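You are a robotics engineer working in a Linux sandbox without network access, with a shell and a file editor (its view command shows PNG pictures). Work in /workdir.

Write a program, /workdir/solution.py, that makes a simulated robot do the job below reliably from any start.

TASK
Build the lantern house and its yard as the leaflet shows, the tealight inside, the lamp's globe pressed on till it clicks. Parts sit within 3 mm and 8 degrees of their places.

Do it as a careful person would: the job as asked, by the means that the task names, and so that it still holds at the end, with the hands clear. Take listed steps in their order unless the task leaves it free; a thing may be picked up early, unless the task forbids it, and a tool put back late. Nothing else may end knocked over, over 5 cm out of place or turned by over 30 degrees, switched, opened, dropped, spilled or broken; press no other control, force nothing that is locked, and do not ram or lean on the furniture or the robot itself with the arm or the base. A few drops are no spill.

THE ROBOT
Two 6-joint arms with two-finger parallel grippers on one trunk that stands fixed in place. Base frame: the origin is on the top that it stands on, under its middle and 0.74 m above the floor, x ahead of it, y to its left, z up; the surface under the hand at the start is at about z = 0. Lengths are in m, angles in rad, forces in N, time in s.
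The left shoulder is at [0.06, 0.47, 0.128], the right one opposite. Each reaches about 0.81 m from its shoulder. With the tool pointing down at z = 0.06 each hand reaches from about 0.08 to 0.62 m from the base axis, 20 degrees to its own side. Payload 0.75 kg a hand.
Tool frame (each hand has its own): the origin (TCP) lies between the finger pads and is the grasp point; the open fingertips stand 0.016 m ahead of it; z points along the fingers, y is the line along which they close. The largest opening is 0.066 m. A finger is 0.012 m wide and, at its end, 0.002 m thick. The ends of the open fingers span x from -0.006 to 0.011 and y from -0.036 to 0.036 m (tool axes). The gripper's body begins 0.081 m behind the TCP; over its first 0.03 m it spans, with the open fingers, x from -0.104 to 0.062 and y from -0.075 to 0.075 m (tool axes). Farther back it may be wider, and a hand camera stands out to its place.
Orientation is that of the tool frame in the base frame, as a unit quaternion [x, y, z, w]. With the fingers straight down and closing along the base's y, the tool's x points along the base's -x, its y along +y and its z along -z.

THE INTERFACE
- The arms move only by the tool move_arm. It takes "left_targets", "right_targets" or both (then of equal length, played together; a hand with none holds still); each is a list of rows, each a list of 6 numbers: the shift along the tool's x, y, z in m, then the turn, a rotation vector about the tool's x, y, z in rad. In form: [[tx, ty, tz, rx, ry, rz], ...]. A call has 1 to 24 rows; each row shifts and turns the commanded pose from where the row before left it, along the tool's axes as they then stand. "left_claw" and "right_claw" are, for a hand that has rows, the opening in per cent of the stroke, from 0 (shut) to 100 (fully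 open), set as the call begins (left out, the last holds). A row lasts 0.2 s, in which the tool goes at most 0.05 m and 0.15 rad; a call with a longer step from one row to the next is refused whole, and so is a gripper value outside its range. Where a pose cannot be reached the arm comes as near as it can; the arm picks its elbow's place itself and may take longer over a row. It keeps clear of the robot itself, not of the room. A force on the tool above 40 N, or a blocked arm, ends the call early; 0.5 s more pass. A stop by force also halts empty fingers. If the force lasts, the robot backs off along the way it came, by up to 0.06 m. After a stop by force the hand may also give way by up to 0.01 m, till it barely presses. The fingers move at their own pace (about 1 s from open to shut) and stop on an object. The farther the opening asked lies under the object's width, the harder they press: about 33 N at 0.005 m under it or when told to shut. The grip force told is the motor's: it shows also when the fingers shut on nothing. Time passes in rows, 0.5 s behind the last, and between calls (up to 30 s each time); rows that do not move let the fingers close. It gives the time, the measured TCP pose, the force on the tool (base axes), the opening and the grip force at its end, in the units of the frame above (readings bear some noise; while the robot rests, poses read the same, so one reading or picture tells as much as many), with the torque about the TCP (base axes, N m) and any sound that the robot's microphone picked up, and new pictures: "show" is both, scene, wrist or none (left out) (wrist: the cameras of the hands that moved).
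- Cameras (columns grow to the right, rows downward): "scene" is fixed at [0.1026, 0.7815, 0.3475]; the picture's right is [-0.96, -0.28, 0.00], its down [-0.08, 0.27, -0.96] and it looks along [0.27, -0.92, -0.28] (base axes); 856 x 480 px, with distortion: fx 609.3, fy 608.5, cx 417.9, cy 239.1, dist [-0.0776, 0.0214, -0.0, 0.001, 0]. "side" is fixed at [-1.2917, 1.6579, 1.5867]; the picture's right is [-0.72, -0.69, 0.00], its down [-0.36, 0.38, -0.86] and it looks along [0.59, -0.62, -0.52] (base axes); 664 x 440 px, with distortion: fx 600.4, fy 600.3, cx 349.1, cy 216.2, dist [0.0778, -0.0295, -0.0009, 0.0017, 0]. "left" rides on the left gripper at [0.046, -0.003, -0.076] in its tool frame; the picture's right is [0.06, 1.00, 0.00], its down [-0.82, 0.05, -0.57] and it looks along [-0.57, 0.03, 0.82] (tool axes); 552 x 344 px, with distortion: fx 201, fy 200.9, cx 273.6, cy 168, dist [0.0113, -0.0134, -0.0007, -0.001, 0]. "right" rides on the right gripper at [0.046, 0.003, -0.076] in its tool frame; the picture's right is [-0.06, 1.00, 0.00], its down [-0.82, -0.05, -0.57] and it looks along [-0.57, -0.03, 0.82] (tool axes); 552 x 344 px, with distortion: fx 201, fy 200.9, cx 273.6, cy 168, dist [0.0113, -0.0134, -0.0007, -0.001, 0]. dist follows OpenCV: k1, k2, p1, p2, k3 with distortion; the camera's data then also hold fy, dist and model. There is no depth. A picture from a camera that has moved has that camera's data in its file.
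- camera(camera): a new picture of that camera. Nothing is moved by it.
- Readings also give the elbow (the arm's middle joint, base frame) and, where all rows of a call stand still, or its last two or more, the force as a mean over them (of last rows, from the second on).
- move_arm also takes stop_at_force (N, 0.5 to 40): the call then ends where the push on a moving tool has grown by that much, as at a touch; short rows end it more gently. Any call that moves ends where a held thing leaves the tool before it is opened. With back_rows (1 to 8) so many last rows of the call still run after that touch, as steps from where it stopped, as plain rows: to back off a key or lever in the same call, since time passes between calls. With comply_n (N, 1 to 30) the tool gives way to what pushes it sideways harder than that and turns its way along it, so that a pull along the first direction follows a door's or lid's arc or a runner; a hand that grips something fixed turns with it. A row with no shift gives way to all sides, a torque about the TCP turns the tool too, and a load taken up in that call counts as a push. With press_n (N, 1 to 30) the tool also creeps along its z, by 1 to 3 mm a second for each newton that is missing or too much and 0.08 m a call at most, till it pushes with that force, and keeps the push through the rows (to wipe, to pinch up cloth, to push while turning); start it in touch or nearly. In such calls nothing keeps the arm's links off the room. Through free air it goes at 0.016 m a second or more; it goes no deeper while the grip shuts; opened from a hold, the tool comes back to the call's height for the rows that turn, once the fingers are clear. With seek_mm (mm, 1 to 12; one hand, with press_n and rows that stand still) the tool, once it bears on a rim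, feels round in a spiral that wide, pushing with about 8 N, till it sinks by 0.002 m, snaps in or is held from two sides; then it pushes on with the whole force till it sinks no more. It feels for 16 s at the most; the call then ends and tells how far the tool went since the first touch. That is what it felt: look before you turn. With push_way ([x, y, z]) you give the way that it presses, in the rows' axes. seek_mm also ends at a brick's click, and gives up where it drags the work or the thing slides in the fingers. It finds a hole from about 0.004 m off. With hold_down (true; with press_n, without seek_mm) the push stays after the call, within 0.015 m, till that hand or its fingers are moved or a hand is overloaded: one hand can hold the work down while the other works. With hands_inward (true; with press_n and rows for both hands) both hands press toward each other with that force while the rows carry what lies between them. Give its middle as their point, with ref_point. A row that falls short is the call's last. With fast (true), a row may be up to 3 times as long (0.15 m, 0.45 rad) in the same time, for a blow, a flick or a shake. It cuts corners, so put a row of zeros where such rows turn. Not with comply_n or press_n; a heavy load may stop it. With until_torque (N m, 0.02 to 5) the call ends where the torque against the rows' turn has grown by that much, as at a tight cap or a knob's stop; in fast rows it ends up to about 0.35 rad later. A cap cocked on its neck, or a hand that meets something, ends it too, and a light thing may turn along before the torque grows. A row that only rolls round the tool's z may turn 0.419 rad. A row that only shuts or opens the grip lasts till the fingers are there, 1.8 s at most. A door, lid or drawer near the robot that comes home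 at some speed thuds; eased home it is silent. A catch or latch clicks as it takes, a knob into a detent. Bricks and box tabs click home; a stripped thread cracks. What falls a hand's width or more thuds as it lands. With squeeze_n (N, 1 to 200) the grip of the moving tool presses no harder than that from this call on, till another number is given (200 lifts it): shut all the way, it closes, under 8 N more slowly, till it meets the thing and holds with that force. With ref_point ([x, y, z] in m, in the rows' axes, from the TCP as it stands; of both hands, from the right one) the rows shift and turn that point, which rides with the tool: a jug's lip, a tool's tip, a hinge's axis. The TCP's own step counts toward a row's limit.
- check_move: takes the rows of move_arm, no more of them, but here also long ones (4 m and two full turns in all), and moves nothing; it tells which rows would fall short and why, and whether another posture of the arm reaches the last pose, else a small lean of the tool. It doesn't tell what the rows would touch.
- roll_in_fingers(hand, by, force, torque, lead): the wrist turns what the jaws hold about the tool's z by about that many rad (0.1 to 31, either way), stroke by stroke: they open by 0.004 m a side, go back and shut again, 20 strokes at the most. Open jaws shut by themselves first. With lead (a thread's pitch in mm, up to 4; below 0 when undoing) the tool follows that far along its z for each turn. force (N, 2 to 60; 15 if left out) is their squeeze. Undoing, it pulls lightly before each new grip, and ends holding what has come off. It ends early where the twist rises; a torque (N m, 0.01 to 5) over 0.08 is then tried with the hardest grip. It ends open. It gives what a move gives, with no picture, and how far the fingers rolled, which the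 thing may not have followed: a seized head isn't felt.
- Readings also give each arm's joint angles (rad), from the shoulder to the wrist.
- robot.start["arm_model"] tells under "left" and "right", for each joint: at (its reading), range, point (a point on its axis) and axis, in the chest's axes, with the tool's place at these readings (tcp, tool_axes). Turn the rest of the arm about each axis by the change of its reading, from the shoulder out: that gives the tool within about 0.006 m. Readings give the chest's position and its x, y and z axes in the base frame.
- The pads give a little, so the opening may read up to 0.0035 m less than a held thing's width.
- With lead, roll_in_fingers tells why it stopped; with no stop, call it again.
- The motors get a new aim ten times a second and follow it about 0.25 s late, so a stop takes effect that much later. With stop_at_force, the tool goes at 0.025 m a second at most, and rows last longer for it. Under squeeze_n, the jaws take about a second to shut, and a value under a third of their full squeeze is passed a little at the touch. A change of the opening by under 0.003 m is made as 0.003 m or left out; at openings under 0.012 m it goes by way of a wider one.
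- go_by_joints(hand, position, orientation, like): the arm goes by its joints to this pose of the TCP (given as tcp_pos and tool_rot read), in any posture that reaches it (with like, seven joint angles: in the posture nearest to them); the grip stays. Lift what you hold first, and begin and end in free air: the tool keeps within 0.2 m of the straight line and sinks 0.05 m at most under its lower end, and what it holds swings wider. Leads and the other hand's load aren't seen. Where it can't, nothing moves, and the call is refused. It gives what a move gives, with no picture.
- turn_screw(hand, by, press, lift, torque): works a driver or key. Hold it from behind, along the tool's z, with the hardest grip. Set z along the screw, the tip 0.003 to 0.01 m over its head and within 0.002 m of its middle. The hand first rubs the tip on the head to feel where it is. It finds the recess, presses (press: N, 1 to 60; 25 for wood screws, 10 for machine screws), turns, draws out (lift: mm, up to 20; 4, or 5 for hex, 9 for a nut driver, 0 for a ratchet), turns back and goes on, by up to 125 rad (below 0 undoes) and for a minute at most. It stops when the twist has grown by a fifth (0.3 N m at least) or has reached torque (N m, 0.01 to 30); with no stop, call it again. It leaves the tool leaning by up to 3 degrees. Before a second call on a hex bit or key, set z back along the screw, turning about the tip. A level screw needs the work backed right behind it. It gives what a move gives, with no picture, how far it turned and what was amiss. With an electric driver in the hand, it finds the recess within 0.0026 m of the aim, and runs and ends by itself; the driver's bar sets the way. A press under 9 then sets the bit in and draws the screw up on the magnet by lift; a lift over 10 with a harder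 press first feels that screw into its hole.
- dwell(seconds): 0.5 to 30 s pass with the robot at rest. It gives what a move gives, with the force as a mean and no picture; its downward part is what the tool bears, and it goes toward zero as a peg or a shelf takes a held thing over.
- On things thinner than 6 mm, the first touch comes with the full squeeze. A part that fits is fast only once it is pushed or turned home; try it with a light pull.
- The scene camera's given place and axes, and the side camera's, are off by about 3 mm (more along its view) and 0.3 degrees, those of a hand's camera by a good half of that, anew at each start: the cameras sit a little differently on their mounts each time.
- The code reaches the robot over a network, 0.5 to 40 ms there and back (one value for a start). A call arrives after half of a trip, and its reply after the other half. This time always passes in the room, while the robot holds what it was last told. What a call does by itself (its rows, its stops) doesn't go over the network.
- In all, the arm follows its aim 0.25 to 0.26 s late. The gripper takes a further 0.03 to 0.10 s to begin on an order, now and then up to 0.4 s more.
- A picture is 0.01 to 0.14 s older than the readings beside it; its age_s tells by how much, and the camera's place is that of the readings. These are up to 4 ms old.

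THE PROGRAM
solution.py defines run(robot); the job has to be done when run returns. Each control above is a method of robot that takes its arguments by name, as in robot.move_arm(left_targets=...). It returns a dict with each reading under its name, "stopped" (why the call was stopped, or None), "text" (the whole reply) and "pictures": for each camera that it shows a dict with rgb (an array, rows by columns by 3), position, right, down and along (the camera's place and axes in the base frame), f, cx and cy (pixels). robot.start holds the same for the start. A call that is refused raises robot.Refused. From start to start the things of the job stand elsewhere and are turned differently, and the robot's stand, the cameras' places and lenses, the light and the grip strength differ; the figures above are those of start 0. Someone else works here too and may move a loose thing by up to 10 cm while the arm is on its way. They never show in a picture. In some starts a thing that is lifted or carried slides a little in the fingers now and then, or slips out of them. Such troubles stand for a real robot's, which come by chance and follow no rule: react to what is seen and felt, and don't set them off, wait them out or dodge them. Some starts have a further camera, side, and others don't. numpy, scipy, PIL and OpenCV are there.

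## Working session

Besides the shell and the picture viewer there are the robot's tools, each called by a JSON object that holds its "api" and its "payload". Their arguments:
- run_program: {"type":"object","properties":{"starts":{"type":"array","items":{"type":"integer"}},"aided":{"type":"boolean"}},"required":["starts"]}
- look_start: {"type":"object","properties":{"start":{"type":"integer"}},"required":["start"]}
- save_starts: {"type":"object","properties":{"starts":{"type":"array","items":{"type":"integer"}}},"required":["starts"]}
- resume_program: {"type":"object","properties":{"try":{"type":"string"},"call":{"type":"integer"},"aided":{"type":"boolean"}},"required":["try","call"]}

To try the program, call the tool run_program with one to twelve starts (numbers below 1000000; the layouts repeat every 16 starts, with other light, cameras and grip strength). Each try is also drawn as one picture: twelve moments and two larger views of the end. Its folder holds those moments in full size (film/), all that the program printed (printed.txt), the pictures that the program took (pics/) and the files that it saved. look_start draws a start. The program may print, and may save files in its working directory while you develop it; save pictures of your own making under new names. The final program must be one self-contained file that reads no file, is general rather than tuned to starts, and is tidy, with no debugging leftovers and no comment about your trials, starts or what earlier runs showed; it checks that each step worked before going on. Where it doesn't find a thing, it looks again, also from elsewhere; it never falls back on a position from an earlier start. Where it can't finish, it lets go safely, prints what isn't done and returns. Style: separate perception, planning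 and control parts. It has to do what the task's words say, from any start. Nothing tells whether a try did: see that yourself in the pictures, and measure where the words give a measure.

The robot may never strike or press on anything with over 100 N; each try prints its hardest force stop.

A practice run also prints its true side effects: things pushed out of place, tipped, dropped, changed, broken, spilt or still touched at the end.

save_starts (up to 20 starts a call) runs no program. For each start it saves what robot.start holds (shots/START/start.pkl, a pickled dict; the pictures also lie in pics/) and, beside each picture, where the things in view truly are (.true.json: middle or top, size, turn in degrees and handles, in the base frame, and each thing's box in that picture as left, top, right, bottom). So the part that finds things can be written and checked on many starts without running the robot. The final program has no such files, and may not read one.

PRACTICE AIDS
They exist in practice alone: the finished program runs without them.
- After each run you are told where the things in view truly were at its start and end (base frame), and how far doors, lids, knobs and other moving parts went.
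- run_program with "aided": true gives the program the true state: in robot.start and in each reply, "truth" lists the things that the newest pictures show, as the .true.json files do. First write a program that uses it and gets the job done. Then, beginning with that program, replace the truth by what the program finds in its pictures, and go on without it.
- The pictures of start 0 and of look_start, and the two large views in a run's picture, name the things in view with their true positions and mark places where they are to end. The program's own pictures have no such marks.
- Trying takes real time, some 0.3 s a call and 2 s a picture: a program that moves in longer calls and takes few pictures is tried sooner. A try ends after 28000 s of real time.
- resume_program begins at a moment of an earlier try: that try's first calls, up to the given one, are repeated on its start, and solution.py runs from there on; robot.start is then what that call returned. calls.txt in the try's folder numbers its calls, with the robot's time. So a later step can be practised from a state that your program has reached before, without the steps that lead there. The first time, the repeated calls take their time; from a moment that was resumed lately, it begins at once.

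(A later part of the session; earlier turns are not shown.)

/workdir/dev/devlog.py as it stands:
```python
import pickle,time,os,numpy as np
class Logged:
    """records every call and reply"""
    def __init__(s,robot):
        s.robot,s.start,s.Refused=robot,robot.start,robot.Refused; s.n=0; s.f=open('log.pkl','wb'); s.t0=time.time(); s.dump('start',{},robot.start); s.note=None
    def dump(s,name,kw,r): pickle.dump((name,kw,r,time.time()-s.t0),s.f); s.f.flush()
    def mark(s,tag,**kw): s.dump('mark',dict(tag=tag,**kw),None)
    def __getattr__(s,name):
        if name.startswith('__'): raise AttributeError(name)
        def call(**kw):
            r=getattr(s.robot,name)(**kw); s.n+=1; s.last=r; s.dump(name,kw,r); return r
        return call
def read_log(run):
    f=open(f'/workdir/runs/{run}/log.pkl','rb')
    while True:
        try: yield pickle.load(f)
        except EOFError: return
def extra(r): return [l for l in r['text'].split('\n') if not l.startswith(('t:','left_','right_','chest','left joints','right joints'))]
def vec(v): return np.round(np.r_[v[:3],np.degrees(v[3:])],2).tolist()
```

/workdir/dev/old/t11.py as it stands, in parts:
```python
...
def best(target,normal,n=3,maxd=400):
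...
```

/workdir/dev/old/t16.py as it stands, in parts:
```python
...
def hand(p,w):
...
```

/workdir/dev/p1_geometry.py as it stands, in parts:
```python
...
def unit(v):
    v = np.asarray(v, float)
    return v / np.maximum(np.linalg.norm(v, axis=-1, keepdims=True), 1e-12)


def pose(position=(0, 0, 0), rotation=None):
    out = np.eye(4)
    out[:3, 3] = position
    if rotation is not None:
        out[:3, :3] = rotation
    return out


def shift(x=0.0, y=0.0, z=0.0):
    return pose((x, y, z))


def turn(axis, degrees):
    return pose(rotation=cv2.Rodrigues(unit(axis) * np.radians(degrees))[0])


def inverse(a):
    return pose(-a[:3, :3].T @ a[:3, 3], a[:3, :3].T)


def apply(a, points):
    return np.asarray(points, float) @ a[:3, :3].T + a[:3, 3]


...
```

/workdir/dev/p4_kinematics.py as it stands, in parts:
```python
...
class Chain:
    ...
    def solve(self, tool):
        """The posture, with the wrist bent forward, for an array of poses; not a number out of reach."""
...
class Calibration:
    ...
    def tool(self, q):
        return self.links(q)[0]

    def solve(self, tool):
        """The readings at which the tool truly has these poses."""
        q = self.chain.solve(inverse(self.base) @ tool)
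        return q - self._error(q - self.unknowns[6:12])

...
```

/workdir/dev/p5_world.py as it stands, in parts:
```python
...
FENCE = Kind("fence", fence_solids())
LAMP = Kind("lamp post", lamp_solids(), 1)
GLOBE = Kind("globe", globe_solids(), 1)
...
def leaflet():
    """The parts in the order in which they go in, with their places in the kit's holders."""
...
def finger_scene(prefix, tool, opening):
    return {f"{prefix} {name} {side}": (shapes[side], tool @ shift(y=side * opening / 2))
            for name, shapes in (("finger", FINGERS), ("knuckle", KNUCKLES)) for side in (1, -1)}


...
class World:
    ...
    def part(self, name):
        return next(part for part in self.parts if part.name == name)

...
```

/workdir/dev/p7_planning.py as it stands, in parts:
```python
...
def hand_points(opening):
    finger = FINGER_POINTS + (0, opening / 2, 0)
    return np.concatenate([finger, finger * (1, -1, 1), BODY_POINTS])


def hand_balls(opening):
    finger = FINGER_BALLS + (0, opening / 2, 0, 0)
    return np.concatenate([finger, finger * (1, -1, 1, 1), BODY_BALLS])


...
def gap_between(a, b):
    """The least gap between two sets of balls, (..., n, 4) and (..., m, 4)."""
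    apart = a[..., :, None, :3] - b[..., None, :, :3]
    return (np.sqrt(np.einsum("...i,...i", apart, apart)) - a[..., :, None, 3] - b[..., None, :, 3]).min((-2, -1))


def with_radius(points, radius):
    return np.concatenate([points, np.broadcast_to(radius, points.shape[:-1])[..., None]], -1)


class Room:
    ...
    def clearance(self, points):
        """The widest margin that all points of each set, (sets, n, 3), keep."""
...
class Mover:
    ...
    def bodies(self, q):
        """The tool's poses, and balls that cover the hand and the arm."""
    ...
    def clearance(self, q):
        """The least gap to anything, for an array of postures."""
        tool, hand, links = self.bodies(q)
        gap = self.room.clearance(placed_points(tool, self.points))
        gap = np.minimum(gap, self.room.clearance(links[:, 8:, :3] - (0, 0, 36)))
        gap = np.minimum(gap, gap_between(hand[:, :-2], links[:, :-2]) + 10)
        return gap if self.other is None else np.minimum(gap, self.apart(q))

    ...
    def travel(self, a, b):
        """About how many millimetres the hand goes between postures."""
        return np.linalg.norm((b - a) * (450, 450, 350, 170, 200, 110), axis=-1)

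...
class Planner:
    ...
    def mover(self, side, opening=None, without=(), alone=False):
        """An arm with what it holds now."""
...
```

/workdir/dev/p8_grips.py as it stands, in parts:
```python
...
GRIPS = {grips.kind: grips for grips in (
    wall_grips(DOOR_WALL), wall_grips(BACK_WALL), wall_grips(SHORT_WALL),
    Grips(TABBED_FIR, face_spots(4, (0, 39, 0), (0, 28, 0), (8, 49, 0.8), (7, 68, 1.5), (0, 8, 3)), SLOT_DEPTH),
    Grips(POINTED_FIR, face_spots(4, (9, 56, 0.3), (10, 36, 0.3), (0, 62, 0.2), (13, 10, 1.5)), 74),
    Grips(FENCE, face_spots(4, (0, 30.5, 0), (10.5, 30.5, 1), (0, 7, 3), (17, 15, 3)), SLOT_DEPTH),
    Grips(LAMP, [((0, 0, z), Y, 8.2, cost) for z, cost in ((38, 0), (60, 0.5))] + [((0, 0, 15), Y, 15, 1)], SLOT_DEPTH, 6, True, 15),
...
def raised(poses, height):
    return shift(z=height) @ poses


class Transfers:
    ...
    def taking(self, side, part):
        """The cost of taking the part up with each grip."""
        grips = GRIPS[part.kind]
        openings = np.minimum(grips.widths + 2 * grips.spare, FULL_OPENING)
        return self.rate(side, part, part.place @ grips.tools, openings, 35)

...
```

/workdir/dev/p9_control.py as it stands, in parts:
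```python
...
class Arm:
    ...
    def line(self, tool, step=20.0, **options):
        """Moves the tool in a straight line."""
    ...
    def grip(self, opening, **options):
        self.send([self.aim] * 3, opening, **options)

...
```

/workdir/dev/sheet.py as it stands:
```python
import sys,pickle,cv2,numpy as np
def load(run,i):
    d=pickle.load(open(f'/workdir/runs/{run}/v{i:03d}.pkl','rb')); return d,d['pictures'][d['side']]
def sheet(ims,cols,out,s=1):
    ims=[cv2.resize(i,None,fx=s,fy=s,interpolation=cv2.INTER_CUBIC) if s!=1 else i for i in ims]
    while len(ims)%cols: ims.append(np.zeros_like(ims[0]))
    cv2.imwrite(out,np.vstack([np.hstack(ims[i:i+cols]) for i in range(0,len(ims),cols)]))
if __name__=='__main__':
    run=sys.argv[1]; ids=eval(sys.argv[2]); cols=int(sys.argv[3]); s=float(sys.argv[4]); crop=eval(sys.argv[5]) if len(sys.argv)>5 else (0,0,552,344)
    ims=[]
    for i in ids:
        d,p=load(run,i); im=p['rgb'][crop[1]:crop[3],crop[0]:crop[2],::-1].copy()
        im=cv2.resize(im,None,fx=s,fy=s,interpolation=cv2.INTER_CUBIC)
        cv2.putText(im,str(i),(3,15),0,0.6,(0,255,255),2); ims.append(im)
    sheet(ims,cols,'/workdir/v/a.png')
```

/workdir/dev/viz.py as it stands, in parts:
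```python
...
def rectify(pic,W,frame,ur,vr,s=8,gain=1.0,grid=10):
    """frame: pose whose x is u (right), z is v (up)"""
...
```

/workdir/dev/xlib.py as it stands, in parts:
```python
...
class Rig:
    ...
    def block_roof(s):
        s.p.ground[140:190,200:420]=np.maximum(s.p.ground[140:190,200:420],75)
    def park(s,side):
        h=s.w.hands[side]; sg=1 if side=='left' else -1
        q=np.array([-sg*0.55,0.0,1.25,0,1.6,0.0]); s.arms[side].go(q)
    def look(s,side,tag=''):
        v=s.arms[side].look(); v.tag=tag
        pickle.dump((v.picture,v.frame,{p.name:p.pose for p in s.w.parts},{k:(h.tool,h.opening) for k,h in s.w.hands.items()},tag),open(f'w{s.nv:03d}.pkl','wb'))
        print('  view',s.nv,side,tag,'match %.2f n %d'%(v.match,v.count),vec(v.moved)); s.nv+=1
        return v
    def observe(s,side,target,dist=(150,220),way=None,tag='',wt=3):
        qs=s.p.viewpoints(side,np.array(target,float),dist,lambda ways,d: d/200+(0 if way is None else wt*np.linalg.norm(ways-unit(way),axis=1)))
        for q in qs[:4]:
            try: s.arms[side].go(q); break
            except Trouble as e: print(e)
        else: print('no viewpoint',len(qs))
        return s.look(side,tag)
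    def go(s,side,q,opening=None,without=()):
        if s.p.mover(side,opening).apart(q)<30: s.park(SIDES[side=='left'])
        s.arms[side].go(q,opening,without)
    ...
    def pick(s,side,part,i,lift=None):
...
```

```bash
ls -la --time-style=full-iso /workdir/runs/009_start*/{w000,log}.pkl; cat /workdir/runs/009_start0/printed.txt
```

```text
-rw-r--r-- 1 agent agent 9649991 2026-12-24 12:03:21.681667249 +0000 /workdir/runs/009_start0/log.pkl
-rw-r--r-- 1 agent agent 4561070 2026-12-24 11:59:01.625667249 +0000 /workdir/runs/009_start0/w000.pkl
-rw-r--r-- 1 agent agent 9649858 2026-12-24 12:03:17.503317516 +0000 /workdir/runs/009_start1/log.pkl
-rw-r--r-- 1 agent agent 4561070 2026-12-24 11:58:59.857667249 +0000 /workdir/runs/009_start1/w000.pkl
-rw-r--r-- 1 agent agent 9649493 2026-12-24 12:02:57.759043356 +0000 /workdir/runs/009_start2/log.pkl
-rw-r--r-- 1 agent agent 4561070 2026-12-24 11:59:02.865667249 +0000 /workdir/runs/009_start2/w000.pkl
-rw-r--r-- 1 agent agent 9646528 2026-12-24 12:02:49.616145143 +0000 /workdir/runs/009_start4/log.pkl
-rw-r--r-- 1 agent agent 4561070 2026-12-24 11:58:58.736156409 +0000 /workdir/runs/009_start4/w000.pkl
  view 0 left  match 0.66 n 244 [-0.16, 0.59, 0.46, -0.04, -0.12, 0.03]
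  view 1 left  match 0.80 n 475 [0.38, 0.49, -0.18, 0.09, -0.13, 0.02]
  hover    err [-0.95, -1.62, 1.31, -0.09, -0.13, -0.21] dq [-4.7 -1.7 -2.3  0.6  1.5 -1. ] lag [ 6.8 16.7 -7.8 -4.6  4.6  5.6] F [-6.8  8.  -2. ] w 12.5 
  view 2 left hover fence 2 match 0.83 n 364 [0.02, -0.18, -0.15, -0.12, 0.03, 0.13]
  down     err [0.59, -0.89, 1.03, -0.38, -0.01, -0.11] dq [ 1.7 -2.  -1.4 -4.  -2.2  5.3] lag [ 0.3 16.   7.4  7.4 -5.9 -9.2] F [ 0.5 -1.6  4.3] w 12.5 
  shut     err [0.7, -0.47, 0.04, -0.3, -0.1, 0.05] dq [ 1.6 -1.   0.9 -2.  -5.1  1.3] lag [ 0.4 15.   5.1  5.4 -2.9 -5.3] F [ 1.  -3.2  8.5] w 3.2 
  in hand vs plan [0.64, 0.75, -0.03, 0.1, -0.3, -0.05]
  lift     err [0.23, 0.31, -0.66, -0.27, -0.12, -0.13] dq [ 1.5 -3.   6.3 -0.9 -8.5  3.3] lag [ -2.7 -18.2 -14.4  -0.2  12.6   0.7] F [ 0.9  0.4 -6.9] w 3.2 
  view 3 left held match 0.91 n 694 [0.27, -0.28, 0.0, -0.08, -0.04, 0.02]
  view 4 right  match 0.87 n 674 [1.32, 0.2, -0.61, 0.02, 0.26, 0.29]
no viewpoint 0
  view 5 right side match 0.87 n 646 [-0.0, 0.02, -0.02, 0.0, -0.0, -0.12]
  fit fence 2 match 0.92 n 283 [-1.28, 0.49, -0.03, 0.7, 1.84, -0.0] sd [0.18, 0.05, 0.19, 0.15, 0.57, 0.1]
  ilc      err [0.08, -0.25, -2.55, -0.06, 0.1, 0.06] dq [ 0.7  3.3  3.  -2.3 -6.   0.8] lag [-3.7 10.8  3.  -0.1 -2.   3.2] F [ 2.8 -2.4  3.1] w 3.2 
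  ilc      err [0.08, -0.16, 2.05, 0.11, -0.08, -0.16] dq [-0.9 -0.1 -7.1  2.4  8.   0.7] lag [-2.8 10.9 10.  -2.4 -9.9  2.6] F [ 1.5 -1.6  4.3] w 3.2 
  ilc      err [-0.21, -0.17, -0.03, -0.06, -0.06, 0.07] dq [-0.7 -1.4  2.8  0.4 -3.  -1.8] lag [-2.1 12.3  7.2 -2.9 -6.8  4.3] F [ 1.3 -1.9  4.5] w 3.2 
  ilc      err [0.48, 0.86, 0.26, -0.05, 0.09, -0.02] dq [ 2.5 -1.7  2.3 -2.3 -0.   3.3] lag [-4.7 14.   4.9 -0.6 -6.8  1. ] F [ 1.1 -1.8  3.5] w 3.2 
  ilc      err [-0.02, -0.04, -0.57, 0.11, 0.09, -0.02] dq [ 0.   2.9 -3.5 -0.2  3.1  0. ] lag [-4.7 11.1  8.4 -0.4 -9.9  1. ] F [ 2.3 -1.5  4.3] w 3.2 
  ilc      err [0.03, -0.4, -0.05, 0.03, -0.0, -0.17] dq [-0.4  2.1 -3.6  0.   2.2  2.4] lag [-4.3 11.9  8.5 -0.6 -9.  -1.4] F [ 1.4 -1.2  4.1] w 3.2 
  ilc      err [0.13, -0.2, -0.45, 0.03, -0.0, -0.17] dq [ 0.   2.  -2.  -0.1  0.8  3. ] lag [-4.7 12.   6.9 -0.5 -7.6 -1.9] F [ 1.4 -1.7  3.8] w 3.2 
offset (0, 0)
  over     err [-0.32, -0.98, 0.09, -0.22, -0.08, -0.17] dq [-0.9 -0.9  1.8 -1.5 -4.5  2.8] lag [-3.7 13.   5.1  1.  -3.  -4.7] F [ 1.7 -0.7  3.6] w 3.2 
['the left tool went since the first touch: [-0.0004, 0.0019, -0.0068]', 'stopped in row 3 (left hand): it sank and bears again, or is held from two sides; the commanded pose is now the measured one'] 16.800000000000004
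  seek     err [0.35, -0.34, 3.64, -1.93, -1.07, 0.37] dq [  1.5 -36.   56.9  -6.2 -59.3   3.2] lag [0. 0. 0. 0. 0. 0.] F [ 2.7 -2.1  3.1] w 3.2 stopped in row 3 (left hand): it sank and bears again, or is held from two sides; the commanded pose is now the measured one
  view 6 right in match 0.87 n 633 [-0.85, -0.17, 0.07, -0.02, -0.03, 0.03]
  fit fence 2 match 0.81 n 121 [2.79, -0.44, 5.84, 1.76, -10.22, 0.2] sd [1.37, 0.36, 0.59, 0.46, 1.53, 0.21]
  seen off goal [6.64, 0.48, 10.04, 2.86, -12.15, 0.5]
  up       err [-0.44, 0.43, -0.14, 0.16, 0.15, -0.13] dq [ 0.2  1.3 -2.3 -0.7  5.   2.1] lag [ -0.5 -30.5  -5.6   4.7  -1.1  -6.2] F [ 0.6 -0.6 -6.2] w 3.2 
[] 77.6
  joints   err [-1.82, 2.63, -6.05, 0.52, 0.48, -0.11] dq [ 0.9  3.1 13.9 -2.3 -4.3  3.8] lag [ -0.9  -3.1 -13.9   2.3   4.3  -3.8] F [-10.   13.7  -2.8] w 3.2 
  after    err [-1.17, 3.09, -11.66, 1.25, 0.73, 0.01] dq [ 0.6 20.2  1.   2.1  4.  -0.4] lag [ -2.2  -6.2   5.    1.  -12.   -2. ] F [ 3.1 -3.   8.9] w 3.2 
offset (1.5, 0)
  over     err [0.25, 2.7, -10.12, 0.93, 0.75, 0.17] dq [ 3.7 19.7 -2.7 -1.4  3.9  0.8] lag [-6.1 -4.2  3.5  0.8 -8.5 -0.6] F [ 1.4 -0.2  5.5] w 3.2 
['the left tool went since the first touch: [-0.0018, 0.0007, -0.0069]'] 17.099999999999994
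  seek     err [-0.79, 1.88, -2.97, -0.95, -0.45, 0.23] dq [  1.9 -20.9  50.1  -5.2 -47.    4.4] lag [ -4.2  23.9 -74.7   6.1  80.1  -8.7] F [-0.3  2.6  5.5] w 3.2 
  view 7 right in match 0.85 n 624 [0.43, -0.3, -0.41, -0.06, 0.03, -0.09]
  fit fence 2 match 0.96 n 125 [1.54, 0.22, 5.56, 0.44, -4.4, -0.32] sd [1.2, 0.3, 0.42, 0.26, 0.67, 0.22]
  seen off goal [1.18, -0.45, 2.7, 0.9, -5.35, -0.1]
  up       err [-5.02, 4.56, -12.38, 2.27, 1.13, 0.1] dq [ -6.   24.4  -5.9   8.5  24.2 -12. ] lag [  5.7 -53.7  -2.1  -4.5 -20.3   8. ] F [ 3.6 -3.5 -3.8] w 3.2 
[] 101.2
  joints   err [-3.41, 2.24, -8.88, 0.84, 0.34, 0.05] dq [-4.6  5.4 18.7  3.9 -9.4 -5.2] lag [  4.6  -5.4 -18.7  -3.9   9.3   5.2] F [-8.  12.9 -3.5] w 3.2 
  after    err [-0.25, -0.68, -0.76, -0.05, 0.26, -0.01] dq [ 0.8  4.1 -4.6 -4.4  2.5  1.6] lag [  1.2  -8.9  -2.5   0.4 -10.5   2.4] F [-3.8  5.7  2.3] w 3.2 
offset (-3, 0)
  over     err [-3.85, 1.52, -7.16, 0.59, 0.44, 0.27] dq [-4.5  4.  16.1  0.3 -8.1 -8.4] lag [-4.9  1.2  3.  -0.4 -5.2  2.2] F [ 3.5 -4.1 11.3] w 3.2 
['the left tool went since the first touch: [0.0041, -0.0002, -0.0129]', 'stopped in row 3 (left hand): it sank and bears again, or is held from two sides; the commanded pose is now the measured one'] 7.300000000000011
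  seek     err [0.26, 0.88, -5.95, 0.29, 0.73, -0.09] dq [ 4.8 14.3 -5.9 -8.7  3.9  8.2] lag [0. 0. 0. 0. 0. 0.] F [ 2.6 -3.2  3.5] w 3.2 stopped in row 3 (left hand): it sank and bears again, or is held from two sides; the commanded pose is now the measured one
  view 8 right in match 0.87 n 612 [0.75, 0.01, -0.19, -0.02, -0.03, -0.06]
  fit fence 2 match 0.97 n 116 [1.26, -0.12, 6.15, -0.75, -0.32, 0.04] sd [1.1, 0.31, 0.5, 0.28, 0.65, 0.25]
  seen off goal [0.53, -0.16, 0.2, -1.48, -0.03, -0.04]
  up       err [0.14, -0.48, 0.77, 0.16, 0.15, -0.13] dq [  0.1   5.3 -12.4  -0.5  11.1   1.2] lag [ -0.5 -35.2   4.4   3.1  -7.1  -5.2] F [ 0.6 -1.4 -6. ] w 3.2 
[] 114.8
  joints   err [-0.45, 2.1, -12.93, 0.86, 0.96, -0.15] dq [ 4.  22.7  1.7 -6.3 -1.7  8.1] lag [ -4.  -22.7  -1.7   6.3   1.7  -8.1] F [ 5.4 -6.9  1.9] w 3.2 
  after    err [-0.84, 1.94, -8.69, 0.92, 0.44, 0.36] dq [-0.9 14.5  1.7  3.8  0.6 -8. ] lag [ -2.1 -44.3   4.3   0.2  -8.6   4. ] F [  9.3 -13.4   1.7] w 3.2 
offset (0, 2)
  over     err [-1.38, 3.42, -8.89, 0.84, 0.52, 0.26] dq [ 0.8  8.9 12.7  1.3 -4.8 -3.5] lag [-3.3 -3.5  6.1 -2.3 -7.7  4.4] F [ 3.1 -1.3  8.4] w 3.2 
['the left tool went since the first touch: [0.001, -0.0018, -0.0052]', 'stopped in row 3 (left hand): it sank and bears again, or is held from two sides; the commanded pose is now the measured one'] 16.30000000000001
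  seek     err [0.25, 0.63, -0.09, -0.45, -0.02, -0.35] dq [  3.3  -6.6  13.3  -6.3 -12.   12.6] lag [0. 0. 0. 0. 0. 0.] F [ 1.8 -3.6  3.4] w 3.2 stopped in row 3 (left hand): it sank and bears again, or is held from two sides; the commanded pose is now the measured one
  view 9 right in match 0.85 n 600 [0.93, -0.09, -0.38, -0.04, -0.07, -0.04]
  fit fence 2 match 0.90 n 103 [-1.32, 0.06, 6.12, -1.67, 12.39, 0.36] sd [1.1, 0.36, 0.91, 0.37, 1.03, 0.26]
  seen off goal [-6.5, -0.28, 6.48, -1.62, 11.95, -0.0]
  up       err [1.26, 0.36, 0.23, 0.07, -0.4, 0.07] dq [-0.6 -1.5  1.7  6.8 -3.5 -2.7] lag [  0.3 -28.1  -9.7  -2.8   7.5  -1.3] F [ 0.8 -1.  -6.1] w 3.2 
[] 137.2
  joints   err [0.21, 3.45, -6.35, 0.68, 0.35, 0.22] dq [ 3.   5.6 10.1  1.9 -2.6 -0.9] lag [ -3.   -5.6 -10.1  -1.9   2.5   0.9] F [-7.9 12.4 -2.6] w 3.2 
  after    err [-0.25, 0.64, -0.08, 0.11, 0.24, -0.18] dq [ 1.5  1.5 -2.6 -2.8  5.6  4.6] lag [ -4.5  -9.3   8.6  -1.2 -13.6  -0.6] F [ 1.6 -0.8  4.1] w 3.2 
offset (2, -2)
  over     err [-0.31, 0.44, -11.13, 1.01, 0.64, -0.15] dq [ -0.3  27.4 -13.3   0.8   6.9   1.5] lag [-3.4 -4.  -0.1 -1.1 -5.5 -3.4] F [ 2.8 -1.1  4. ] w 3.2 
['the left tool went since the first touch: [0.0017, -0.0035, -0.0012]'] 17.400000000000006
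  seek     err [1.35, -5.31, -2.36, 0.05, 1.14, -0.1] dq [  3.6  34.6 -54.5 -15.9  32.7   5.2] lag [ -7.2 -23.8  15.8  17.2   6.4 -11.5] F [-18.2  19.4  14.4] w 3.2 
  view 10 right in match 0.85 n 613 [-0.29, -0.38, -0.13, -0.06, -0.04, 0.04]
  fit fence 2 match 0.90 n 102 [-3.2, -0.13, 6.57, -3.28, 12.35, -0.06] sd [1.18, 0.43, 1.33, 0.59, 1.57, 0.31]
  seen off goal [-2.13, 0.24, 4.56, -4.47, 12.32, -0.38]
  up       err [10.21, 4.45, -11.51, 0.66, -0.63, 0.38] dq [ 13.   20.1   0.9  14.9 -17.4   6.1] lag [-13.4 -50.5  -8.9 -12.3  21.4 -10.1] F [-4.9  5.3 -3.8] w 3.2 
[] 160.5
  joints   err [0.56, 5.07, -25.29, 2.15, 1.3, 0.13] dq [ 4.8 45.8 -0.1  2.5 -1.6  2.5] lag [ -4.8 -45.8   0.1  -2.6   1.6  -2.5] F [ 12.3 -15.3  -0.3] w 3.2 
  after    err [-1.62, 1.93, -12.84, 1.17, 0.65, 0.02] dq [-1.5 22.2  1.6  2.5 -0.8 -2.2] lag [ -1.5 -51.9   4.4  -6.5  -7.2   2.4] F [ 11.6 -14.2  -0.5] w 3.2 
```

```bash
cd /workdir/dev; cat > vw.py <<'EOF'
from xlib import *
from viz import *
def wv(run,i):
    pic,frame,poses,hands,tag=pickle.load(open(f'/workdir/runs/{run}/w{i:03d}.pkl','rb')); return pic,frame,poses,hands,tag
KINDS={p.name:p.kind for p in leaflet()}
def full_scene(frame,poses,hands):
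    sc={n:(s,frame) for n,s in FIXTURES.items()}
    sc.update({n:(KINDS[n].shape,frame@p) for n,p in poses.items() if p is not None})
    for k,(t,o) in hands.items(): sc.update(finger_scene(k,frame@t,o))
    return sc
EOF
cat > t3.py <<'EOF'
from vw import *
ims=[]
for run,i,n in (('008_start0',8,'fence 2'),('008_start1',8,'fence 2')):
    pic,fr,poses,hands,tag=wv(run,i)
    ims.append(rectify(pic,fr,poses[n]@shift(y=2 if (inverse(fr@poses[n])[1,3]>0) else -2),(-30,30),(-8,45),12,1.3))
pic=wv('008_start0',8)[0]; b=cv2.resize(pic.rgb[...,::-1].astype(np.uint8),(720,449),interpolation=cv2.INTER_CUBIC)
pic=wv('008_start0',15)[0]; c=cv2.resize(pic.rgb[...,::-1].astype(np.uint8),(720,449),interpolation=cv2.INTER_CUBIC)
cv2.imwrite('../v/a.png',np.vstack([np.hstack(ims),np.hstack([b,c])]))
EOF
python t3.py
```

```text
(no output)
```

View /workdir/v/a.png

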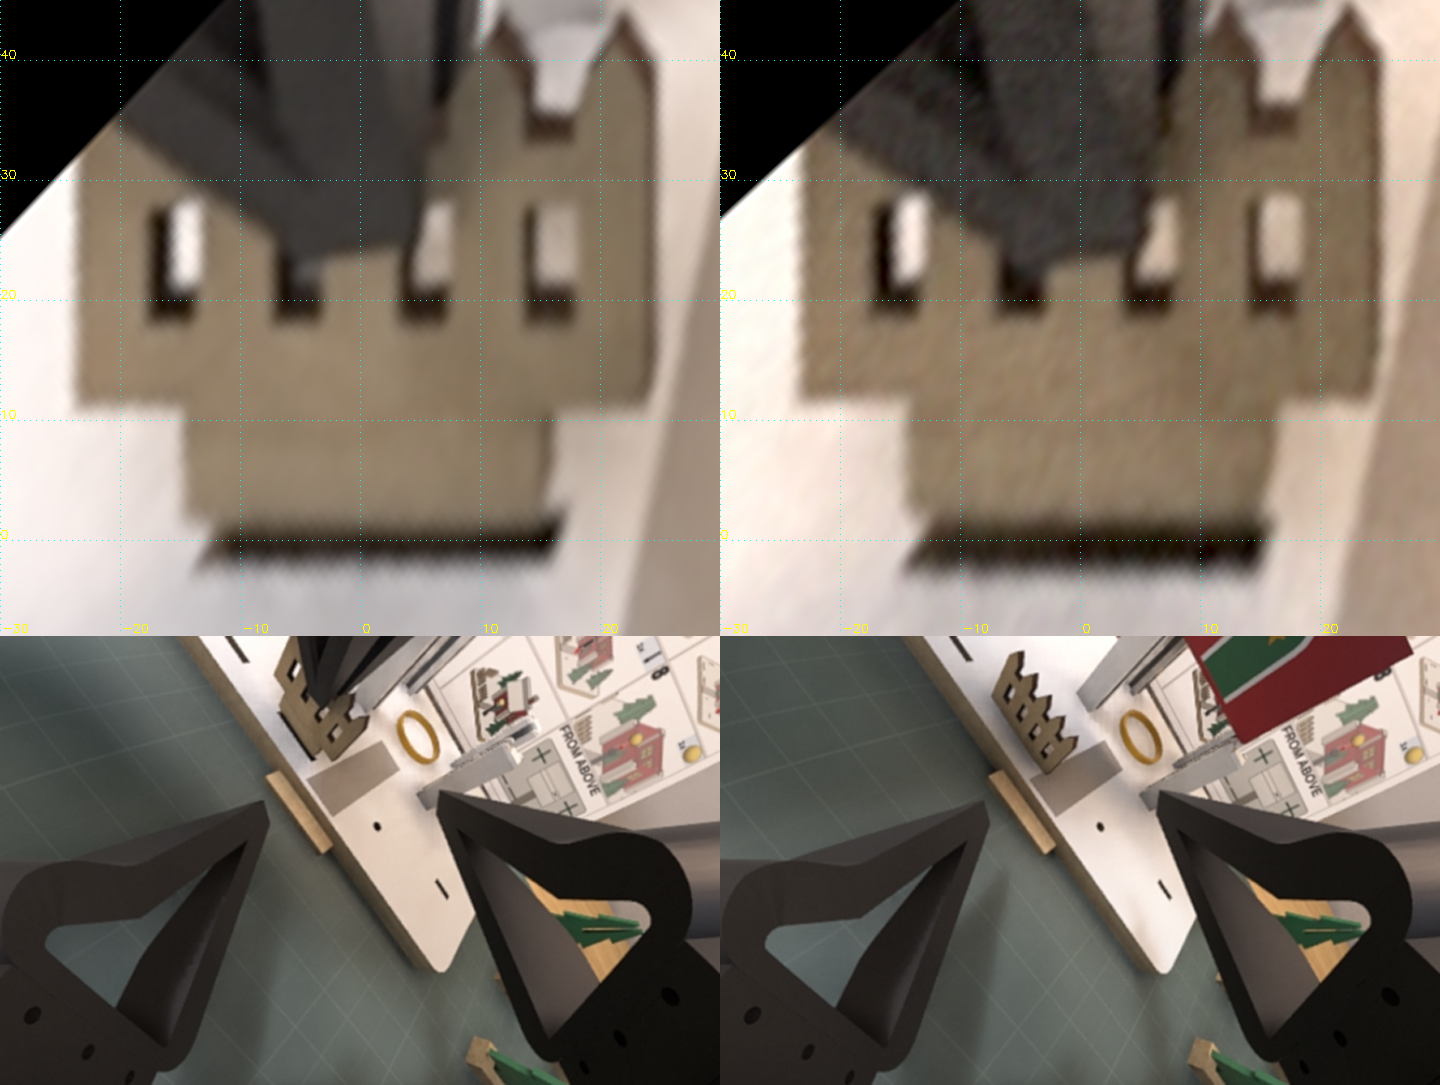

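```bash
cd /workdir/dev; cat >> p8_grips.py <<'EOF'

    def meetings(self, giver, taker, relative, count=12000):
        """Pairs of postures, best first, at which the taker's tool has this pose in the giver's."""
        rng = self.planner.rng
        movers = [self.planner.mover(side, alone=True) for side in (giver, taker)]
        tools = np.tile(EYE, (count, 1, 1))
        tools[:, :3, :3] = Rotation.from_quat(rng.normal(size=(count, 4))).as_matrix()
        tools[:, :3, 3] = apply(self.world.trunk, rng.uniform((170, -130, 130), (370, 130, 300), (count, 3)))
        qs = np.array([movers[0].hand.solve(tools), movers[1].hand.solve(tools @ relative)])
        ease = np.minimum(*(mover.ease(q) for mover, q in zip(movers, qs)))
        qs, ease = qs[:, ease > 0.05], ease[ease > 0.05]
        cost = 0.3 / (ease + 0.08) + sum(mover.travel(mover.hand.q, q) for mover, q in zip(movers, qs)) / 1000
        qs = qs[:, np.argsort(cost)[:150]]
        if not qs.size:
            return []
        (_, hand, links), (_, other_hand, other_links) = (mover.bodies(q) for mover, q in zip(movers, qs))
        gap = np.minimum(gap_between(links, np.concatenate([other_hand, other_links], 1)), gap_between(hand, other_links))
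        clear = (gap > 25) & (np.minimum(*(mover.clearance(q) for mover, q in zip(movers, qs))) >= 26)
        return qs[:, clear].transpose(1, 0, 2)
EOF
cat >> xlib.py <<'EOF'
    def show(s,side,part,point,ways,dist=112):
        other=SIDES[side=='left']; A,B=s.arms[side],s.arms[other]
        for way in ways:
            way=unit(way); spot=unit((0,-0.35,1)); best=[]
            for a in range(0,360,45):
                across=unit(np.cross(way,(0.13,0.21,0.9))); across=apply(turn(way,a),across); right=unit(np.cross(Y,spot))
                cam=pose(np.array(point)+way*dist,np.c_[across,np.cross(-way,across),-way]@np.array([right,np.cross(spot,right),spot]))
                rel=part.in_hand@cam@inverse(B.hand.calibration.mount)
                b=hand_balls(66); gap=gap_between(hand_balls(A.hand.opening),with_radius(apply(rel,b[:,:3]),b[:,3]))
                d=np.linalg.norm(apply(rel,hand_points(66))[:,None]-apply(part.in_hand,part.kind.points)[None],axis=2).min()
                if gap<12 or d<9: continue
                m=s.T.meetings(side,other,rel,4000)
                if len(m): best.append((s.p.mover(side).travel(A.hand.q,m[0][0])+s.p.mover(side).travel(B.hand.q,m[0][1]),m[0],gap,rel))
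            if not best: print('no show',way); continue
            _,(qa,qb),gap,rel=min(best,key=lambda x:x[0])
            try:
                s.park(other); A.go(qa); T=A.hand.tool@rel; B.go(B.hand.solve(T@shift(z=-35)),66); B.line(T)
            except Trouble as e: print(e,extra(A.reply),extra(B.reply)); continue
            print('  gap %.0f'%gap,extra(B.reply)); s.look(other,'show '+part.name)
            B.line(T@shift(z=-35))
        s.park(other)
    def put_back(s,side,part,place):
        a=s.arms[side]; h=a.hand; tool=place@inverse(part.in_hand)
        s.go(side,h.solve(raised(tool,35))); a.line(raised(tool,1)); a.grip(h.opening+12); part.hand=None; part.place=place; a.line(raised(tool,60))
    def start(s):
        s.block_roof(); s.park('right')
        s.observe('left',(-60,250,30),way=(-1,0,1.5)); s.observe('left',(-20,80,30),way=(-1,1,1))
        s.park('left')
        s.observe('right',(-60,-250,30),way=(-1,0,1.5)); s.observe('right',(-20,-40,30),way=(-1,-1,1))
    def choose_take(s,side,part):
        g=GRIPS[part.kind]; return int((s.T.taking(side,part)+g.costs).argmin())
    def truth(s,name):
        t=[x for x in s.robot.start['truth'] if name in x['name']][0]; return t
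EOF
python - <<'EOF'
import json
for k in (0,8,2,7,9): print(k,[x for x in json.load(open(f'/workdir/shots/{k}/pics/000_scene.true.json')) if 'roof' in str(x) or 'teal' in str(x)])
EOF
ls ../shots/0/pics
```

```text
0 []
8 []
2 []
7 []
9 []
000_left.json
000_left.png
000_left.true.json
000_right.json
000_right.png
000_right.true.json
000_scene.json
000_scene.png
000_scene.true.json
000_side.json
000_side.png
000_side.true.json
```

```bash
cd /workdir/dev; python - <<'EOF'
import json
d=json.load(open('/workdir/shots/0/pics/000_scene.true.json')); print(type(d), str(d)[:600])
for k in range(16):
    out={}
    for c in ('scene','left','right','side'):
        try: d=json.load(open(f'/workdir/shots/{k}/pics/000_{c}.true.json'))
        except: continue
        for x in d['things']:
            if 'roof' in str(x) or 'teal' in str(x): out[x['name']]={a:b for a,b in x.items() if a not in('box','name')}
    print(k,out)
EOF
```

```text
<class 'dict'> {'time_s': 0.0, 'things': [{'name': 'battery tealight', 'centre': [0.277, -0.23, 0.027], 'size': [0.038, 0.038, 0.035], 'yaw': -68.0, 'tilt': 0, 'foot_top_z': [0.009, 0.044], 'box': [473, 239, 495, 261]}, {'name': 'door wall', 'centre': [0.264, 0.286, 0.041], 'size': [0.073, 0.005, 0.064], 'yaw': -90.0, 'tilt': 0, 'foot_top_z': [0.009, 0.073], 'box': [387, 343, 415, 433]}, {'name': 'two window wall', 'centre': [0.332, 0.286, 0.041], 'size': [0.073, 0.005, 0.064], 'yaw': -90.0, 'tilt': 0, 'foot_top_z': [0.009, 0.073], 'box': [317, 335, 354, 421]}, {'name': 'short wall', 'centre': [0.4, 0.286, 0
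0 {'battery tealight': {'centre': [0.277, -0.23, 0.027], 'size': [0.038, 0.038, 0.035], 'yaw': -68.0, 'tilt': 0, 'foot_top_z': [0.009, 0.044]}, 'snowy roof': {'centre': [0.129, -0.15, 0.033], 'size': [0.108, 0.094, 0.066], 'yaw': 173.0, 'tilt': 0, 'foot_top_z': [0.0, 0.066]}}
1 {'battery tealight': {'centre': [0.225, -0.2, 0.027], 'size': [0.038, 0.038, 0.035], 'yaw': -103.0, 'tilt': 0, 'foot_top_z': [0.009, 0.044]}, 'snowy roof': {'centre': [0.175, 0.017, 0.039], 'size': [0.108, 0.094, 0.066], 'yaw': 160.0, 'tilt': 9, 'foot_top_z': [-0.004, 0.081]}}
2 {'battery tealight': {'centre': [0.12, -0.183, 0.018], 'size': [0.038, 0.038, 0.035], 'yaw': 74.0, 'tilt': 0, 'foot_top_z': [0.0, 0.035]}, 'snowy roof': {'centre': [0.257, -0.028, 0.042], 'size': [0.108, 0.094, 0.066], 'yaw': 70.0, 'tilt': 0, 'foot_top_z': [0.009, 0.075]}}
3 {'battery tealight': {'centre': [0.031, -0.14, 0.018], 'size': [0.038, 0.038, 0.035], 'yaw': 52.0, 'tilt': 0, 'foot_top_z': [0.0, 0.035]}, 'snowy roof': {'centre': [0.183, 0.095, 0.042], 'size': [0.108, 0.094, 0.066], 'yaw': 16.0, 'tilt': 0, 'foot_top_z': [0.009, 0.075]}}
4 {'battery tealight': {'centre': [0.061, -0.21, 0.018], 'size': [0.038, 0.038, 0.035], 'yaw': 71.0, 'tilt': 0, 'foot_top_z': [0.0, 0.035]}, 'snowy roof': {'centre': [0.117, 0.062, 0.038], 'size': [0.108, 0.094, 0.066], 'yaw': -76.0, 'tilt': 8, 'foot_top_z': [-0.004, 0.079]}}
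5 {'battery tealight': {'centre': [0.155, -0.2, 0.027], 'size': [0.038, 0.038, 0.035], 'yaw': -162.0, 'tilt': 0, 'foot_top_z': [0.009, 0.044]}, 'snowy roof': {'centre': [0.15, 0.043, 0.042], 'size': [0.108, 0.094, 0.066], 'yaw': 131.0, 'tilt': 0, 'foot_top_z': [0.009, 0.075]}}
6 {'battery tealight': {'centre': [0.211, -0.22, 0.027], 'size': [0.038, 0.038, 0.035], 'yaw': -66.0, 'tilt': 0, 'foot_top_z': [0.009, 0.044]}, 'snowy roof': {'centre': [0.185, -0.018, 0.04], 'size': [0.108, 0.094, 0.066], 'yaw': 169.0, 'tilt': 11, 'foot_top_z': [-0.004, 0.084]}}
7 {'battery tealight': {'centre': [0.276, -0.24, 0.027], 'size': [0.038, 0.038, 0.035], 'yaw': -108.0, 'tilt': 0, 'foot_top_z': [0.009, 0.044]}, 'snowy roof': {'centre': [0.223, -0.017, 0.042], 'size': [0.108, 0.094, 0.066], 'yaw': -86.0, 'tilt': 0, 'foot_top_z': [0.009, 0.075]}}
8 {'battery tealight': {'centre': [0.225, -0.197, 0.027], 'size': [0.038, 0.038, 0.035], 'yaw': 50.0, 'tilt': 0, 'foot_top_z': [0.009, 0.044]}, 'snowy roof': {'centre': [0.25, 0.042, 0.042], 'size': [0.108, 0.094, 0.066], 'yaw': 47.0, 'tilt': 0, 'foot_top_z': [0.009, 0.075]}}
9 {'battery tealight': {'centre': [0.268, -0.219, 0.027], 'size': [0.038, 0.038, 0.035], 'yaw': -77.0, 'tilt': 0, 'foot_top_z': [0.009, 0.044]}, 'snowy roof': {'centre': [0.241, 0.016, 0.042], 'size': [0.108, 0.094, 0.066], 'yaw': -17.0, 'tilt': 0, 'foot_top_z': [0.009, 0.075]}}
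10 {'battery tealight': {'centre': [0.217, -0.206, 0.027], 'size': [0.038, 0.038, 0.035], 'yaw': -117.0, 'tilt': 0, 'foot_top_z': [0.009, 0.044]}, 'snowy roof': {'centre': [0.192, 0.07, 0.041], 'size': [0.108, 0.094, 0.066], 'yaw': -29.0, 'tilt': 13, 'foot_top_z': [-0.006, 0.089]}}
11 {'battery tealight': {'centre': [0.139, -0.189, 0.024], 'size': [0.038, 0.038, 0.035], 'yaw': -63.0, 'tilt': 27, 'foot_top_z': [-0.004, 0.051]}, 'snowy roof': {'centre': [0.197, 0.022, 0.042], 'size': [0.108, 0.094, 0.066], 'yaw': 93.0, 'tilt': 0, 'foot_top_z': [0.009, 0.075]}}
12 {'battery tealight': {'centre': [0.28, -0.177, 0.027], 'size': [0.038, 0.038, 0.035], 'yaw': -26.0, 'tilt': 0, 'foot_top_z': [0.009, 0.044]}, 'snowy roof': {'centre': [0.166, -0.108, 0.038], 'size': [0.108, 0.094, 0.066], 'yaw': 179.0, 'tilt': 8, 'foot_top_z': [-0.003, 0.078]}}
13 {'battery tealight': {'centre': [0.27, -0.189, 0.027], 'size': [0.038, 0.038, 0.035], 'yaw': 152.0, 'tilt': 0, 'foot_top_z': [0.009, 0.044]}, 'snowy roof': {'centre': [0.175, -0.065, 0.039], 'size': [0.108, 0.094, 0.066], 'yaw': -137.0, 'tilt': 9, 'foot_top_z': [-0.005, 0.082]}}
14 {'battery tealight': {'centre': [0.189, -0.287, 0.023], 'size': [0.038, 0.038, 0.035], 'yaw': 85.0, 'tilt': 25, 'foot_top_z': [-0.001, 0.048]}, 'snowy roof': {'centre': [0.167, 0.002, 0.038], 'size': [0.108, 0.094, 0.066], 'yaw': 58.0, 'tilt': 8, 'foot_top_z': [-0.004, 0.08]}}
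15 {'battery tealight': {'centre': [0.241, -0.28, 0.027], 'size': [0.038, 0.038, 0.035], 'yaw': -112.0, 'tilt': 0, 'foot_top_z': [0.009, 0.044]}, 'snowy roof': {'centre': [0.237, -0.021, 0.042], 'size': [0.108, 0.094, 0.066], 'yaw': 111.0, 'tilt': 0, 'foot_top_z': [0.009, 0.075]}}
```

```bash
cd /workdir/dev; cat > ../solution.py <<'EOF'
import sys; sys.path.insert(0,'/workdir/dev')
from xlib import *
def run(robot):
    r=Rig(robot); w=r.w
    tr={}
    for t in robot.start['truth']: tr[t['name']]=t
    def at(name,half):
        t=tr[name]; return shift(*(np.array(t['centre'])*1000-(422,-34,half)))@turn(Z,t['yaw'])
    w.part('roof').place=at('snowy roof',33); w.part('tealight').place=at('battery tealight',17.5)
    k={129:0,257:2,223:7,250:8}[round(tr['snowy roof']['centre'][0]*1000)]
    r.block_roof=lambda:None
    if k==0: w.part('globe').place=shift(279-422,-413+34,9+8.7)
    if k==8: w.part('chimney').place=shift(125-422,3+34,0)
    r.start()
    flat=[(0,1,-0.15),(1,0.1,-0.15),(0.3,0.5,-1)]
    jobs={0:[('globe','right',(0,0,-5),[(0,0.1,-1),(0.7,0.1,-0.7)]),('tealight','right',(0,0,0),[(1,0.1,-0.1),(0.3,0.3,-1)]),('fence 1','left',(0,0,0),flat)],
          2:[('lamp post','right',(0,0,3),[(1,0.1,0),(0,1,0)]),('tabbed fir half 1','right',(0,0,0),flat)],
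          7:[('roof','right',(0,0,0),[(0.1,0.1,-1),(1,0.1,-0.6),(0.1,1,-0.7),(1,1,-1)]),('pointed fir half 1','right',(0,0,10),flat)],
          8:[('chimney','right',(0,0,0),[(0.1,0,-1),(0.7,0,-0.7)]),('wall 3','left',(20,0,0),flat)]}[k]
    for n,(name,side,pt,ways) in enumerate(jobs):
        part=w.part(name); print(name); home=part.place.copy()
        try:
            i=r.choose_take(side,part); r.pick(side,part,i,lift=50)
            r.show(side,part,pt,ways,130 if name=='roof' else 112)
            if name in('roof','globe','tealight','chimney'): r.put_back(side,part,home)
            else:
                pl=shift(-150,(60 if side=='left' else -110)+70*n,25)@home@pose(-home[:3,3]@home[:3,:3]); r.put_back(side,part,pl)
                r.observe(side,pl[:3,3],way=(0,0,1),tag='lying'); part.place=None
            r.park(side)
        except Trouble as e: print('TROUBLE',e)
EOF
```

```text
(no output)
```

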